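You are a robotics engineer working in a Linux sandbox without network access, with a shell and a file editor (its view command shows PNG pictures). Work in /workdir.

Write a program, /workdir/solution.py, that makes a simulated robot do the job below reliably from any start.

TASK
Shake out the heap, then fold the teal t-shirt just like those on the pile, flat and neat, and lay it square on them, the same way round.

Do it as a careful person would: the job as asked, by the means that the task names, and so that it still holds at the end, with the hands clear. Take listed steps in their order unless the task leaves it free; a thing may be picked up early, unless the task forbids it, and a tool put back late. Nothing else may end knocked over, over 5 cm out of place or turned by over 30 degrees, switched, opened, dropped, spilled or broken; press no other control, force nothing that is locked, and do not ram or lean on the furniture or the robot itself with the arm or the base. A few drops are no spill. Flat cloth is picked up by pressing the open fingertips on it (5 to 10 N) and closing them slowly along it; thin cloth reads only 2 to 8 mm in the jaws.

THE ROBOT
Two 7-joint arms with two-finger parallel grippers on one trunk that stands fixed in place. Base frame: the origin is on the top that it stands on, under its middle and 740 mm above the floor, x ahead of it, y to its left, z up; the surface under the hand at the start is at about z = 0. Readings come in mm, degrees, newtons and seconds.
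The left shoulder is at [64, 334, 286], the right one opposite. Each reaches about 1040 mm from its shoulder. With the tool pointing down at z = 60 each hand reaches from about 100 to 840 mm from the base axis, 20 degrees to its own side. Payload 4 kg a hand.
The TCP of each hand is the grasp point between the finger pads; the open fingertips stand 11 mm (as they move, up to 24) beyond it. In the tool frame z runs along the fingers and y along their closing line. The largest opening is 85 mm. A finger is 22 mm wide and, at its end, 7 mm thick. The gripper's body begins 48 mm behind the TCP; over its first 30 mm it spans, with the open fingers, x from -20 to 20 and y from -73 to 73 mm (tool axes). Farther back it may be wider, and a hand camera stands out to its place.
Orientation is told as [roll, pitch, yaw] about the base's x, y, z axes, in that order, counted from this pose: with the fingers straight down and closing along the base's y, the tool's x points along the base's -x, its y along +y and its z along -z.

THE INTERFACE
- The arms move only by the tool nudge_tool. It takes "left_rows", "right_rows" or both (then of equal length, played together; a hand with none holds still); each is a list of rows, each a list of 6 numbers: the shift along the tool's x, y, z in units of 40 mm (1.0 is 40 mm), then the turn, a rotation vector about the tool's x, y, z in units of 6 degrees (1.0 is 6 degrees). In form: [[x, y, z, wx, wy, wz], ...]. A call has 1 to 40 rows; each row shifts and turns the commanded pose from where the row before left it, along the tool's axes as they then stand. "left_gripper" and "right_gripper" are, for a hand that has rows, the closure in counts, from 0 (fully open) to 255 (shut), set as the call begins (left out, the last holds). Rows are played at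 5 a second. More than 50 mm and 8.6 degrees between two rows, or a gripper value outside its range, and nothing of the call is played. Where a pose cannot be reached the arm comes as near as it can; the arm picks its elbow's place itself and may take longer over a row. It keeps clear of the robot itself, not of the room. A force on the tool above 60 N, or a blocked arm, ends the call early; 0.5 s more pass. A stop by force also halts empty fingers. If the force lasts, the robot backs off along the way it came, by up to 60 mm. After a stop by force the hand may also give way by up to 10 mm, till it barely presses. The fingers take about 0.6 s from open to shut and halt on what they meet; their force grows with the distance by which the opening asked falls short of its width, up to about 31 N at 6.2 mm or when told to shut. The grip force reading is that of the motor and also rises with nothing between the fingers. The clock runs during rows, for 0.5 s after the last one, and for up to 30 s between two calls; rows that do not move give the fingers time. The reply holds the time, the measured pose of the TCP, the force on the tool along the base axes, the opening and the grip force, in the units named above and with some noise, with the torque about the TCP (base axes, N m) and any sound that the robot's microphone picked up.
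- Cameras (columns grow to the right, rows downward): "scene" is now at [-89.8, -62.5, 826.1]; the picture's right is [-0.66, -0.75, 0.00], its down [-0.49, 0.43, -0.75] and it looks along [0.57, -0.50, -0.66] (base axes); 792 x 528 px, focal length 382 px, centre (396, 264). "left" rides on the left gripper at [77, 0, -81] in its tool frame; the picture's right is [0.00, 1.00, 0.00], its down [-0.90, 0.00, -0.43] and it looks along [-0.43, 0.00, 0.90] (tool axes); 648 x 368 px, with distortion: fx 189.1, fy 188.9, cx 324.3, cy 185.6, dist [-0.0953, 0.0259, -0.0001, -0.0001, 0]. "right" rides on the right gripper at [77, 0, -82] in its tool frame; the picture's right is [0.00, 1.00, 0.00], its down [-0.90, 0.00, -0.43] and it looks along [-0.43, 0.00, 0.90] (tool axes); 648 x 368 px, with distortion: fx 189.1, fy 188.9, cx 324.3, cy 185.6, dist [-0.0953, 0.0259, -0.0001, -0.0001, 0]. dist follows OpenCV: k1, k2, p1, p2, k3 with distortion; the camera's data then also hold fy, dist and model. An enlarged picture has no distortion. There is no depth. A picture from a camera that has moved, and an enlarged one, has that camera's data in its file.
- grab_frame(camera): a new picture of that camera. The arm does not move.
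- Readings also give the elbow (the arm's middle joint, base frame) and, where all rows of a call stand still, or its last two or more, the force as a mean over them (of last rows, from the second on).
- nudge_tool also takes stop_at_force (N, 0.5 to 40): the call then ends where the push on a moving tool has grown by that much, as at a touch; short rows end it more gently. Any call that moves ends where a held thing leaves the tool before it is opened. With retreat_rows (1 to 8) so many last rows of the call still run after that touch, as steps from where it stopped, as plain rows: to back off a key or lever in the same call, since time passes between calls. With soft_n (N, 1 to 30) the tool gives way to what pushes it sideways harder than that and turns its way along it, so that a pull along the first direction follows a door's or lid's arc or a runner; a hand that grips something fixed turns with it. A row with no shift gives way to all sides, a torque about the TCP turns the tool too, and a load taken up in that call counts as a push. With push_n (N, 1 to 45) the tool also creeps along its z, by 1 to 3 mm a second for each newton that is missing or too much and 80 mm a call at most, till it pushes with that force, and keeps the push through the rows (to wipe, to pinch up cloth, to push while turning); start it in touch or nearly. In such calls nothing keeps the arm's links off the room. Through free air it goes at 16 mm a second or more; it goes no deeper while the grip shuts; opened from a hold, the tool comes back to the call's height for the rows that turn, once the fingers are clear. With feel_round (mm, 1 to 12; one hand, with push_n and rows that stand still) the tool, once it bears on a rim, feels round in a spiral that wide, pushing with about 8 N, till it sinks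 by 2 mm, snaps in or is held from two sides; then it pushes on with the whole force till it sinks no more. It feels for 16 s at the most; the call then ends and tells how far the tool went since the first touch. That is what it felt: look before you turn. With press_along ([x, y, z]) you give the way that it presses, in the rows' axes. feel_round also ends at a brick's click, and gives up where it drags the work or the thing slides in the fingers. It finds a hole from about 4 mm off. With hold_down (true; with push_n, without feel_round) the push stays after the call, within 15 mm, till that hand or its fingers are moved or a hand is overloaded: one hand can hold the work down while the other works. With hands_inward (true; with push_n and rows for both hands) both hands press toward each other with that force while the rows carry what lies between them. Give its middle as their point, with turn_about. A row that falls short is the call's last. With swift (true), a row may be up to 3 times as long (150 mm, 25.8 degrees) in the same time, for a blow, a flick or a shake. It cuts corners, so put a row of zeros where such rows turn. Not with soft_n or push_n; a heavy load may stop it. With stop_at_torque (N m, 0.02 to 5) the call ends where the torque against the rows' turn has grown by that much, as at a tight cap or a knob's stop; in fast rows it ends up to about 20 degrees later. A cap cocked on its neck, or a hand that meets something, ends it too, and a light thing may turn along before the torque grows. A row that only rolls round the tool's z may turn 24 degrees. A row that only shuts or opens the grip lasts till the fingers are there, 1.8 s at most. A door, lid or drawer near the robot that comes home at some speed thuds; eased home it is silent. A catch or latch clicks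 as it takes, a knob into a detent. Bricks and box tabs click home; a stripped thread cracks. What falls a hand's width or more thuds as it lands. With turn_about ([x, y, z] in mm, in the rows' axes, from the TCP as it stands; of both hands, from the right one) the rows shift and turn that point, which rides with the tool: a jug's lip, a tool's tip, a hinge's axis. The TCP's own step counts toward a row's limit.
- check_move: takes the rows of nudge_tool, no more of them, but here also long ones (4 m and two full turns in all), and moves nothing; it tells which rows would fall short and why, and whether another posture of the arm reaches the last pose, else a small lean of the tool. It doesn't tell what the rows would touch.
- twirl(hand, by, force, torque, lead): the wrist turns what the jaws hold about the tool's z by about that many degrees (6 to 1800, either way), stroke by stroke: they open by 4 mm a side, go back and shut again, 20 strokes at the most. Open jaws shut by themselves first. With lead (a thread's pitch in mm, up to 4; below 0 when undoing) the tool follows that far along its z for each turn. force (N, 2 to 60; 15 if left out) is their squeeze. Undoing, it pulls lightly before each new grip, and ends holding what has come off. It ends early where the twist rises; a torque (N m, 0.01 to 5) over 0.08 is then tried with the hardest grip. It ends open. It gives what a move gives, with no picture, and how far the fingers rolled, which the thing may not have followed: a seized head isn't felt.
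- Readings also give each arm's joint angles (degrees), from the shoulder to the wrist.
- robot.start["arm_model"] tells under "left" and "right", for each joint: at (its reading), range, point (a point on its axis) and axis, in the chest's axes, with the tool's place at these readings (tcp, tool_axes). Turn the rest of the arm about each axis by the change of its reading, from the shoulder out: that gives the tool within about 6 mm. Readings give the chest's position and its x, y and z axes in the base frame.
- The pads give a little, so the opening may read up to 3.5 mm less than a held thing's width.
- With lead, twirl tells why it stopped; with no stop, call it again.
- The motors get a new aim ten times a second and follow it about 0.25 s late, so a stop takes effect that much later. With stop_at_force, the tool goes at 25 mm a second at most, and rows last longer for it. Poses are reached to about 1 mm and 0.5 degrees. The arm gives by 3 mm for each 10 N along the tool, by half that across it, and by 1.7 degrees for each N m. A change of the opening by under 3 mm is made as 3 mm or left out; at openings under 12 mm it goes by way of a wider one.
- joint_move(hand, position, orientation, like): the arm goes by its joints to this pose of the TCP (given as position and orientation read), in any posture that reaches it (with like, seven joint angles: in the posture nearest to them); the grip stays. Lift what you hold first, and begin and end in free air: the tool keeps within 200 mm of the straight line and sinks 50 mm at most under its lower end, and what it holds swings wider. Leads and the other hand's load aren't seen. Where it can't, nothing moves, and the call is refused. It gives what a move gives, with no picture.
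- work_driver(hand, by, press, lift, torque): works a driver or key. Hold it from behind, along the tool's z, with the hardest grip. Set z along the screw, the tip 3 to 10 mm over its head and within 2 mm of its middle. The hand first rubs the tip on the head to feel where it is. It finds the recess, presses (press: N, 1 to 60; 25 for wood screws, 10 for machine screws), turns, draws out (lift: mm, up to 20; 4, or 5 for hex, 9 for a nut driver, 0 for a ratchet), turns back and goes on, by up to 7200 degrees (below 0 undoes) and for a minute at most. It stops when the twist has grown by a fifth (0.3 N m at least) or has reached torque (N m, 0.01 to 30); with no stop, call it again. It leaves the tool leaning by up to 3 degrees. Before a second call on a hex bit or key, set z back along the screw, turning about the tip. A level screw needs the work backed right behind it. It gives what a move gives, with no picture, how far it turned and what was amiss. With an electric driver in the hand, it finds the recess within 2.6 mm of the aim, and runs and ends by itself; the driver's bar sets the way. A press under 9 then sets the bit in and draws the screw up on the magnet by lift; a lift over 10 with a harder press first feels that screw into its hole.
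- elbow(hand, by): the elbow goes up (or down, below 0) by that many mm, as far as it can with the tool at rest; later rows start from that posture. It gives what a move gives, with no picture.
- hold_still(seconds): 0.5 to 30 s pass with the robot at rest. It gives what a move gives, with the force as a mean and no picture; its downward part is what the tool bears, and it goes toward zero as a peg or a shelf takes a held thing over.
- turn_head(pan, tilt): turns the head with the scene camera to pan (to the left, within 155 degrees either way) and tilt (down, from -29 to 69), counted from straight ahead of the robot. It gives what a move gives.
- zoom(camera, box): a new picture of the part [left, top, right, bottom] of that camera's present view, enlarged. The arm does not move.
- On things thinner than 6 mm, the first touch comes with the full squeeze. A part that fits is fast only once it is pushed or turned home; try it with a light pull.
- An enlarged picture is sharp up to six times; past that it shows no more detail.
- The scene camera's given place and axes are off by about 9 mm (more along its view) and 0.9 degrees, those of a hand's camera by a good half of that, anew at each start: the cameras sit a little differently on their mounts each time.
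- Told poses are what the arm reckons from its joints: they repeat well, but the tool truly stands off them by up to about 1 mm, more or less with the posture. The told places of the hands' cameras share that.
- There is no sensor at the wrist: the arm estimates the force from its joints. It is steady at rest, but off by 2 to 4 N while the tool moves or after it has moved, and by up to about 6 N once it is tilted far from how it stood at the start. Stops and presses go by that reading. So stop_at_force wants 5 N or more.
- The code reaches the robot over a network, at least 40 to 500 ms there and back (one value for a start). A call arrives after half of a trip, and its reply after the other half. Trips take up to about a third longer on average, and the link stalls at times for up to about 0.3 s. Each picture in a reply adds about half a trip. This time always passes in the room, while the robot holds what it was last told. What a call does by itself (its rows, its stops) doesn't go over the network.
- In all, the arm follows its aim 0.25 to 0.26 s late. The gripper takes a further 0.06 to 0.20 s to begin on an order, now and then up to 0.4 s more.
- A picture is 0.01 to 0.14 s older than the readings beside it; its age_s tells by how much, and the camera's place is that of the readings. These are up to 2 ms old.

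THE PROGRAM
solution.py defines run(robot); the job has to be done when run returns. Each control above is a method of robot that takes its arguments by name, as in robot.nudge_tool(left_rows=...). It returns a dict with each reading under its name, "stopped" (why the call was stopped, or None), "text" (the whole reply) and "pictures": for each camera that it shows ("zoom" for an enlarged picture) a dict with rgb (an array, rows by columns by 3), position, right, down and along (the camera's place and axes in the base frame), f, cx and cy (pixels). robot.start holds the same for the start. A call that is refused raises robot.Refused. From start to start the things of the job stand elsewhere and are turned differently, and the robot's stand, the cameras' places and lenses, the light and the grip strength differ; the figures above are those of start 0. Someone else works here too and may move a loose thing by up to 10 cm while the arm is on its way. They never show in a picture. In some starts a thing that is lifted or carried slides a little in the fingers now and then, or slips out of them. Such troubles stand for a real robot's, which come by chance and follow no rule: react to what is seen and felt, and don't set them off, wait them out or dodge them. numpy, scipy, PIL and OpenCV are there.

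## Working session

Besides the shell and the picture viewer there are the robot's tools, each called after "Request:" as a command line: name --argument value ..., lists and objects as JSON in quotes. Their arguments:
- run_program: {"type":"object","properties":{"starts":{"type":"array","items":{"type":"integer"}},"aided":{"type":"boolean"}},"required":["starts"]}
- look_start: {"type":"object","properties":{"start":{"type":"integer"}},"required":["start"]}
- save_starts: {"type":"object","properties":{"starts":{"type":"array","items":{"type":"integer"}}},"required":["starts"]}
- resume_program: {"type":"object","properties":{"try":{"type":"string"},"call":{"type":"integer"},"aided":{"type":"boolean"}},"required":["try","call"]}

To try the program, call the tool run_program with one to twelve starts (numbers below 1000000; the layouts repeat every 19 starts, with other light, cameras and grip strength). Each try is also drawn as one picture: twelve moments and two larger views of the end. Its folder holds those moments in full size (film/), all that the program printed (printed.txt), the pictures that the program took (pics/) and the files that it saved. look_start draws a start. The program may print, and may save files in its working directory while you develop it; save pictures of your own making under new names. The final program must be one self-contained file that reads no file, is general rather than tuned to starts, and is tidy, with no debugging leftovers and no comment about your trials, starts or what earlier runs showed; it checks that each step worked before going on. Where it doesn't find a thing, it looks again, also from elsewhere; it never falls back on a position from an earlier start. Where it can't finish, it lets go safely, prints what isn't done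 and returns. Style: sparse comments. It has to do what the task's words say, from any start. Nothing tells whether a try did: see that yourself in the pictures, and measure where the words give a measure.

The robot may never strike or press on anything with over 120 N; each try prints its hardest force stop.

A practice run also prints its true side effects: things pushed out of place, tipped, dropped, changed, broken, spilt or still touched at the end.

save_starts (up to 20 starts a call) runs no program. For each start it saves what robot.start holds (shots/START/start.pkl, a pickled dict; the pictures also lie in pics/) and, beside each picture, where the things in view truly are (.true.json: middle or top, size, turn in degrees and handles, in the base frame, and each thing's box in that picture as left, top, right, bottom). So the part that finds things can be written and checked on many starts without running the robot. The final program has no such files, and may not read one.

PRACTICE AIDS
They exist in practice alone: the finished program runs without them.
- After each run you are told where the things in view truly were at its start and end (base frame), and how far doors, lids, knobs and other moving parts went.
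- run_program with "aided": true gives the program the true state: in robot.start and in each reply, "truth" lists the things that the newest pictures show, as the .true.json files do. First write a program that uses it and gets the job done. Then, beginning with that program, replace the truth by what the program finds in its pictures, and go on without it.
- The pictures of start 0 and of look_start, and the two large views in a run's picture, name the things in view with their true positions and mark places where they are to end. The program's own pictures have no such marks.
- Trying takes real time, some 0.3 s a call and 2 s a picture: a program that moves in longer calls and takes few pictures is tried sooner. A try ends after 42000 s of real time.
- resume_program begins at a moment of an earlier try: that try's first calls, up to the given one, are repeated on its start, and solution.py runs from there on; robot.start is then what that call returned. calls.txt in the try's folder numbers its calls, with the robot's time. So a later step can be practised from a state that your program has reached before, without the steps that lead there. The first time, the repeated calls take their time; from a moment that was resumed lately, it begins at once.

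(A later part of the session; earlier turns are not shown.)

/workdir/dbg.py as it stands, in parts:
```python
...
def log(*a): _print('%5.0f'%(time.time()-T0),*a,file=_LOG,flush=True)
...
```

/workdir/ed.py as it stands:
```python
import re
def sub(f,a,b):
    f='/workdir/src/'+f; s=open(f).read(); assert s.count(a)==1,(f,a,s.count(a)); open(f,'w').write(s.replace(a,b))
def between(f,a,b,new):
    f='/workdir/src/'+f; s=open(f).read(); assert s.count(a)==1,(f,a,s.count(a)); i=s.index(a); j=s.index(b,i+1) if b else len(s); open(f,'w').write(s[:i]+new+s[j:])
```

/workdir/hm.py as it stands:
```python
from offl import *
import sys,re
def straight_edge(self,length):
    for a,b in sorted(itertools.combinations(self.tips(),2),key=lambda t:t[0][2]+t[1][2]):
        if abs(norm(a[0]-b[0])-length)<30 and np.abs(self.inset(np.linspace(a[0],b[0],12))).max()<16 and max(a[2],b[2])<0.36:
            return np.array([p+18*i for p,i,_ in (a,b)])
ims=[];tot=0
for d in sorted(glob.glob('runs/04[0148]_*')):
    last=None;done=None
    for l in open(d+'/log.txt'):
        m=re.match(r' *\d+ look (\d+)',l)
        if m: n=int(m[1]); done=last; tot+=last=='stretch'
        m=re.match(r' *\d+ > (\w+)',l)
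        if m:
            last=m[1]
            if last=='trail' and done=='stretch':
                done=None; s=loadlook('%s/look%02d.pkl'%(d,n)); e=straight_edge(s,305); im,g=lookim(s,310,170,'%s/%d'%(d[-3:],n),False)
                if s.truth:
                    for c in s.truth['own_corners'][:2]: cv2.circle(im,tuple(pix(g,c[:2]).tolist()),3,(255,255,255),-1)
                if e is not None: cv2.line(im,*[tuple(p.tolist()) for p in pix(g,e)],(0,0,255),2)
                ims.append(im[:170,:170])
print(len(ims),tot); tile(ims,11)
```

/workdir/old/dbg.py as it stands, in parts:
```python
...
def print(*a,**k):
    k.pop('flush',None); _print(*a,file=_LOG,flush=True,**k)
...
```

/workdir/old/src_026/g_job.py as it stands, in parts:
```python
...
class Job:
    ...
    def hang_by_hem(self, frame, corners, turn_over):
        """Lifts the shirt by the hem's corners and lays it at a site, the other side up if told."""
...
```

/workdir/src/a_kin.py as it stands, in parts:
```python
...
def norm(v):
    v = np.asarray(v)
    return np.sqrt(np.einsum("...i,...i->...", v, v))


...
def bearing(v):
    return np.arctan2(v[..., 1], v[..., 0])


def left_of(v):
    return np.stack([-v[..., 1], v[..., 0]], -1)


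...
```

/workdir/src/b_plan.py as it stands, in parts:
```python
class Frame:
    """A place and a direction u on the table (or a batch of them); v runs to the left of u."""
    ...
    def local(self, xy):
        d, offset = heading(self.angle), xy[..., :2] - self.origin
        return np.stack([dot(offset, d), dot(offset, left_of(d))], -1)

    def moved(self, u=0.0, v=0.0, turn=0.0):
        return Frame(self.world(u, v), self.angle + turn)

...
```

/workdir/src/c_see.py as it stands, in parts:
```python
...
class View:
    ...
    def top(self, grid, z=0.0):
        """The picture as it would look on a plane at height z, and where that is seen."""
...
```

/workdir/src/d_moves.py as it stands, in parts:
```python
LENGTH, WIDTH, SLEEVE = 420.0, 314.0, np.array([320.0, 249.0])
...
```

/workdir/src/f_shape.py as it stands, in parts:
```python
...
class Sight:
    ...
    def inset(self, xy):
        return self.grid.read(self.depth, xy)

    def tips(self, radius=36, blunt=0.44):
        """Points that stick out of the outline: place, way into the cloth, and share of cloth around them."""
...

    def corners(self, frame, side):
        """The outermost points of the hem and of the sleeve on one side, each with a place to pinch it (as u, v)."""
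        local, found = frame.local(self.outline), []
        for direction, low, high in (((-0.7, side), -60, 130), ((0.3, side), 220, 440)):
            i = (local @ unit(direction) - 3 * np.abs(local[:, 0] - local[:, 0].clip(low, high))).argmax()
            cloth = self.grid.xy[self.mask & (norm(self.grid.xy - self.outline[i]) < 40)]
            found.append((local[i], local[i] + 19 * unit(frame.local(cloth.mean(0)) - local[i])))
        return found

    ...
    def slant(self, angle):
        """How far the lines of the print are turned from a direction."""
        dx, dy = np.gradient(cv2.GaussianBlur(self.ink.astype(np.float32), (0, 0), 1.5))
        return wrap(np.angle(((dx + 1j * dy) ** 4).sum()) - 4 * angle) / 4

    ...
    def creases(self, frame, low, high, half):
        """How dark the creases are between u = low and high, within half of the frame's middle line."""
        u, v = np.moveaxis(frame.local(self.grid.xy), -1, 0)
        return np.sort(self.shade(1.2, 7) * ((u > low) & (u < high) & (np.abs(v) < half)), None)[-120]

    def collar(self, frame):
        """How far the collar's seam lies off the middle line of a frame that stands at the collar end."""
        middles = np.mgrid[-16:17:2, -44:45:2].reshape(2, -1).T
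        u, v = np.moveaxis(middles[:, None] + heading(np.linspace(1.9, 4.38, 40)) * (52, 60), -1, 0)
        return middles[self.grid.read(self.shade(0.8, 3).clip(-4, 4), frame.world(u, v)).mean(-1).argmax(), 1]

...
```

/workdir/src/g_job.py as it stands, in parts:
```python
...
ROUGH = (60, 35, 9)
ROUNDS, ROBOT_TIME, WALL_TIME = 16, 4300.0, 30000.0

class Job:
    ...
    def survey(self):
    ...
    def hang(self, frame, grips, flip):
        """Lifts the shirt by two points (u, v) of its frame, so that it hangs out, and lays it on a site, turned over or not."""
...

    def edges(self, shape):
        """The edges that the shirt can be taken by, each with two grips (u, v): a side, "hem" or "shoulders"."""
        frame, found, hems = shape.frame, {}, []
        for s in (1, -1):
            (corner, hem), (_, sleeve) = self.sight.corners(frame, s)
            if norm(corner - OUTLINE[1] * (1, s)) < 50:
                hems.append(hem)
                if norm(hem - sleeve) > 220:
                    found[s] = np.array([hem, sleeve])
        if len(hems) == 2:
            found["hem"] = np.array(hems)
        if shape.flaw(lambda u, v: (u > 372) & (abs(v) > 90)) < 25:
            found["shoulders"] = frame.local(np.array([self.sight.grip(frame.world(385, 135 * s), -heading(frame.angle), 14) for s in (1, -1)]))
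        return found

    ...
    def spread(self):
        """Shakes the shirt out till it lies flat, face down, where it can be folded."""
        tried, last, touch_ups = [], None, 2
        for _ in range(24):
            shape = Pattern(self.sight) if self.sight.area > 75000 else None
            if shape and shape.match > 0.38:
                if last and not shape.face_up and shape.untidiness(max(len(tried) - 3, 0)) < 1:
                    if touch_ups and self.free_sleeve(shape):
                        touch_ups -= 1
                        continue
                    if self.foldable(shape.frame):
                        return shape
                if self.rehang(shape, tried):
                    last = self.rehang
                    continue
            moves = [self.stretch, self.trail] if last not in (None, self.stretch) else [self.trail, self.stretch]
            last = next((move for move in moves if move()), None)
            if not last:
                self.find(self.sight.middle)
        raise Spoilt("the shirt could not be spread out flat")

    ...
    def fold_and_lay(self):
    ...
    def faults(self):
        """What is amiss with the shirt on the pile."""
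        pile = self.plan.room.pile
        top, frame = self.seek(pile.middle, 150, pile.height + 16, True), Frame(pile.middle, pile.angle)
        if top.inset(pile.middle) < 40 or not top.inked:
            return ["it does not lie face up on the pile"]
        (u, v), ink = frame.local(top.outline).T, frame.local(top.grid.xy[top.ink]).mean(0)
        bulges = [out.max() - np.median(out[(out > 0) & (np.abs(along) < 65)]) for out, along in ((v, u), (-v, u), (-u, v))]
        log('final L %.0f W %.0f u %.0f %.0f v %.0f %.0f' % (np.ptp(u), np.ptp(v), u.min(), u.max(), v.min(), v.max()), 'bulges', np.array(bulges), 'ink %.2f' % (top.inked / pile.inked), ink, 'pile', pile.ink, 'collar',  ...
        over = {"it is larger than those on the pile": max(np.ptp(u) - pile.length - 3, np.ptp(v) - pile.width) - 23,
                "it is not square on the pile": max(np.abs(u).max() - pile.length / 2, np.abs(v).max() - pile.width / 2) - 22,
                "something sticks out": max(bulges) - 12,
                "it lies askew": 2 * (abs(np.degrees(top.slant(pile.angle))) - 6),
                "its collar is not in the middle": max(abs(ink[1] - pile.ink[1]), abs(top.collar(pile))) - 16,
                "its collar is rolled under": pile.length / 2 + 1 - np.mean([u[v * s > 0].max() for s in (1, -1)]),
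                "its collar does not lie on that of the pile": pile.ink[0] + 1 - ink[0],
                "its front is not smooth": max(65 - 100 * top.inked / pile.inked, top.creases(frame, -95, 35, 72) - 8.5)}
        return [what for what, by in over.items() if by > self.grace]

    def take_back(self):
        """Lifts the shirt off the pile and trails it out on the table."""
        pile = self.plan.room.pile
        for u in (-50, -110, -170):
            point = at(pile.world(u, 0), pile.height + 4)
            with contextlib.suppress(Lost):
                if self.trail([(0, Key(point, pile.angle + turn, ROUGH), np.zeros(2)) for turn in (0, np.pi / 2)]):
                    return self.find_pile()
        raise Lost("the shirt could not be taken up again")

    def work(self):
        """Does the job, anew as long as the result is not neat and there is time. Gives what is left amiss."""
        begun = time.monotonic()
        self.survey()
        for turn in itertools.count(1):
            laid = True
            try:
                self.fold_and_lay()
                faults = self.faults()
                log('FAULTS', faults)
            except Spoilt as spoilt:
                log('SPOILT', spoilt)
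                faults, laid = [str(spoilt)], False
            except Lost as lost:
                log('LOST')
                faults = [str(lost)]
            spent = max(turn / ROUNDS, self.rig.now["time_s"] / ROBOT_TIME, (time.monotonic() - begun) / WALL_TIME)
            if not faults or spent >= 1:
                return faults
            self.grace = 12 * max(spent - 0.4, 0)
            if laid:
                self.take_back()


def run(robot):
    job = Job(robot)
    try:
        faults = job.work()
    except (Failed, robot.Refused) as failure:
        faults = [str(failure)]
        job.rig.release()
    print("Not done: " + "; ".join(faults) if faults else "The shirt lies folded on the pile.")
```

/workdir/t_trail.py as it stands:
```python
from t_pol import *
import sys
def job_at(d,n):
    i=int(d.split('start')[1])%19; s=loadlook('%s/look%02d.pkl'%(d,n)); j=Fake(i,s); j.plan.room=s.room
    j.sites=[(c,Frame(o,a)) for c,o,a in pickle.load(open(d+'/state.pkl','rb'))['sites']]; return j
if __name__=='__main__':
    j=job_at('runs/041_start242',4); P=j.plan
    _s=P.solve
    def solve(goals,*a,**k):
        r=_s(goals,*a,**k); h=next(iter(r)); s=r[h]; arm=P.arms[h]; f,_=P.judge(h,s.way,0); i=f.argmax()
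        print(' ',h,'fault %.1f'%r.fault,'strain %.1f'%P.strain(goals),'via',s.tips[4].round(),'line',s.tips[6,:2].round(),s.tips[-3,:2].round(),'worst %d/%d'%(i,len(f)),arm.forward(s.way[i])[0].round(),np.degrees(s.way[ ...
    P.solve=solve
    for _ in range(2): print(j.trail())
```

View /workdir/v/a.png

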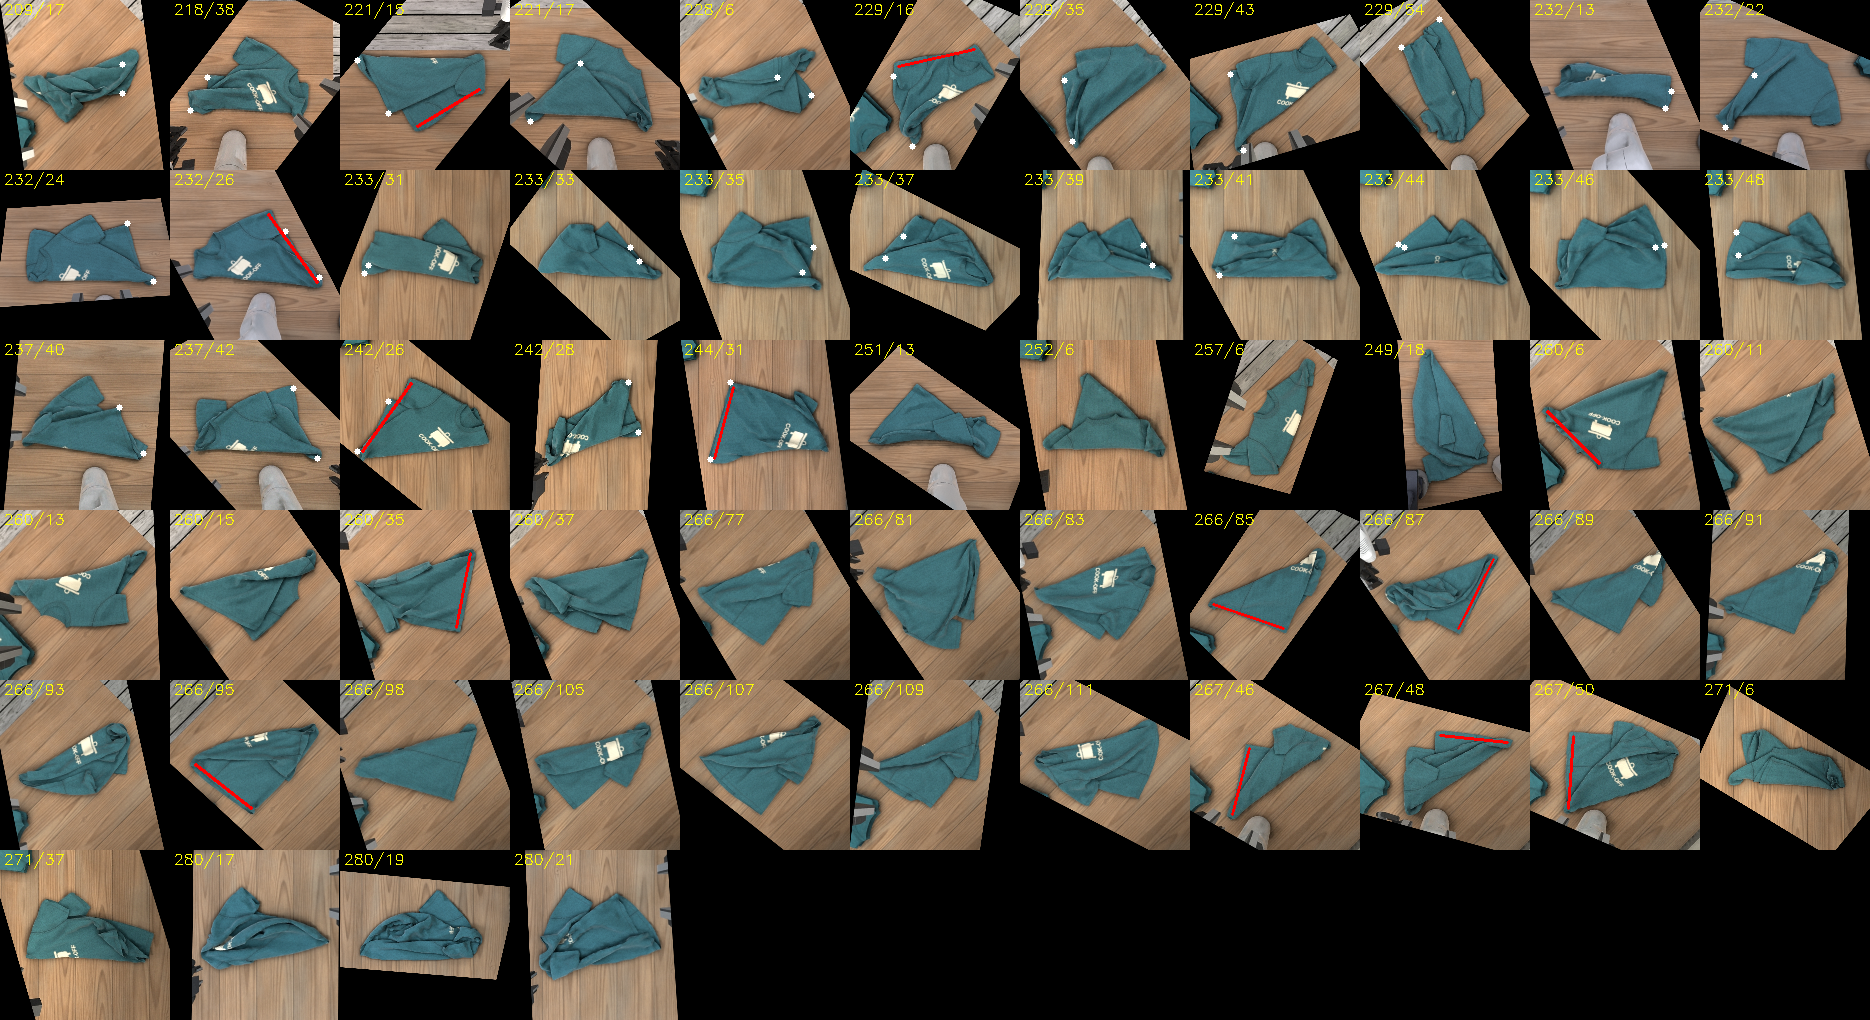

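```bash
cd /workdir && cat > e_tmp.py <<'EOF'
from ed import *
f='f_shape.py'; g='g_job.py'
sub(f,'''    def corners(self, frame, side):''','''    def hem(self):
        """Places to pinch the ends of a straight edge that is about as long as the hem, or None."""
        for ends in sorted(itertools.combinations(self.tips(blunt=0.36), 2), key=lambda ends: abs(norm(ends[0][0] - ends[1][0]) - WIDTH)):
            line = np.linspace(ends[0][0], ends[1][0], 12)
            if 0.8 < norm(line[0] - line[-1]) / WIDTH < 1.12 and np.abs(self.inset(line)).max() < 21:
                return np.array([point + 18 * inward for point, inward, _ in ends])

    def corners(self, frame, side):''')
sub(g,'''    def edges(self, shape):''','''    def hang_by_hem(self):
        """Hangs a shirt whose shape is not yet clear by what looks like its hem."""
        grips = self.sight.hem()
        if grips is None:
            return False
        way = left_of(grips[1] - grips[0])
        frame = Frame(grips.mean(0), bearing(way * np.sign(way @ (self.sight.middle - grips[0])))).moved(-12)
        return any(self.hang(frame, frame.local(grips), flip) for flip in (False, True))

    def edges(self, shape):''')
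sub(g,'''            moves = [self.stretch, self.trail] if last not in (None, self.stretch) else [self.trail, self.stretch]
''','''            moves = [self.stretch, self.trail] if last in (self.trail, self.rehang) else [self.trail, self.stretch]
            if last == self.stretch:
                moves.insert(0, self.hang_by_hem)
''')
sub(g,'ROUNDS, ROBOT_TIME, WALL_TIME = 16, 4300.0, 30000.0','DOUBT = 2.0\nROUNDS, ROBOT_TIME, WALL_TIME = 16, 6000.0, 30000.0')
between(g,'        over = {"it is larger','    def take_back','''        return {"it is larger than those on the pile": max(np.ptp(u) - pile.length - 3, np.ptp(v) - pile.width) - 25,
                "it is not square on the pile": max(np.abs(u).max() - pile.length / 2, np.abs(v).max() - pile.width / 2) - 24,
                "something sticks out": max(bulges) - 14,
                "it lies askew": 2 * (abs(np.degrees(top.slant(pile.angle))) - 7),
                "its collar is not in the middle": max(abs(ink[1] - pile.ink[1]), abs(top.collar(pile))) - 18,
                "its collar is rolled under": pile.length / 2 - 1 - np.mean([u[v * s > 0].max() for s in (1, -1)]),
                "its collar does not lie on that of the pile": pile.ink[0] - 1 - ink[0],
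                "its front is not smooth": max(63 - 100 * top.inked / pile.inked, top.creases(frame, -95, 35, 72) - 10.5)}

''')
sub(g,'"""What is amiss with the shirt on the pile."""','"""What may be amiss with the shirt on the pile, each with how far it is over its limit (in mm or the like)."""')
sub(g,'return ["it does not lie face up on the pile"]','return {"it does not lie face up on the pile": np.inf}')
between(g,'    def work(self)','def run(robot)','''    def work(self):
        """Does the job, anew as long as the result is not surely neat and there is time. Gives what is left amiss."""
        begun = time.time()
        self.survey()
        for turn in itertools.count(1):
            on_table = False
            try:
                self.fold_and_lay()
                faults = self.faults()
            except (Spoilt, Lost) as trouble:
                faults, on_table = {str(trouble): np.inf}, isinstance(trouble, Spoilt)
            log('FAULTS', [what for what, by in faults.items() if by > -DOUBT])
            spent = max(turn / ROUNDS, self.rig.now["time_s"] / ROBOT_TIME, (time.time() - begun) / WALL_TIME)
            # The less time is left, the less a nearly neat fold is worth undoing.
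            self.grace = 12 * max(spent - 0.4, 0)
            if max(faults.values()) <= self.grace - DOUBT or spent >= 1:
                return [what for what, by in faults.items() if by > 0]
            if not on_table:
                self.take_back()


''')
EOF
python3 e_tmp.py; rm e_tmp.py; sed -n 18,40p src/a_kin.py
sed -i 's/e=straight_edge(s,305)/e=s.hem()/' hm.py; OMP_NUM_THREADS=1 python3 hm.py &
cat > t_hm.py <<'EOF'
from t_trail import *
for d,n in (('048_start266',85),('048_start266',87),('048_start260',11),('048_start260',15),('048_start260',35),('048_start267',46),('048_start267',48),('041_start244',31),('041_start237',40)):
    j=job_at('runs/'+d,n); t=time.time(); print(d,n,j.sight.L['call'],j.hang_by_hem(),'%.0fs'%(time.time()-t))
EOF
OMP_NUM_THREADS=1 python3 t_hm.py; wait
```

```text
class Failed(Exception):
    """The job cannot go on."""


class Lost(Failed):
    """What was looked for is nowhere to be seen."""


class Spoilt(Exception):
    """The shirt has to be spread out anew."""


def norm(v):
    v = np.asarray(v)
    return np.sqrt(np.einsum("...i,...i->...", v, v))


def cross(a, b):
    return a[..., [1, 2, 0]] * b[..., [2, 0, 1]] - a[..., [2, 0, 1]] * b[..., [1, 2, 0]]


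59 171
   perform cost 0.5 l [ 587. -106.   -1.]>[ 312. -297.    8.] r [ 499. -363.   -1.]>[ 405. -556.    8.]
048_start266 85 1088 True 1s
   perform cost 0.5 l [ 464. -330.   -1.]>[ 310. -292.    8.] r [ 718. -458.   -1.]>[ 407. -562.    8.]
048_start266 87 1113 True 1s
048_start260 11 129 False 0s
   perform cost 0.4 l [598. -47.  -1.]>[ 303. -250.    8.] r [ 439. -298.   -1.]>[ 420. -526.    8.]
048_start260 15 179 True 1s
   perform cost 0.6 l [ 450. -415.   -1.]>[ 308. -261.    8.] r [ 719. -464.   -1.]>[ 416. -515.    8.]
048_start260 35 454 True 1s
048_start267 46 726 False 11s
   perform cost 0.6 r [ 353. -590.   -1.]>[ 619. -356.    8.] l [ 379. -344.   -1.]>[ 492. -140.    8.]
048_start267 48 754 True 2s
   perform cost 0.9 r [-364.  -19.   -1.]>[-216. -318.    8.] l [-623.   51.   -1.]>[-191.  -48.    8.]
041_start244 31 406 True 1s
041_start237 40 556 False 0s
```

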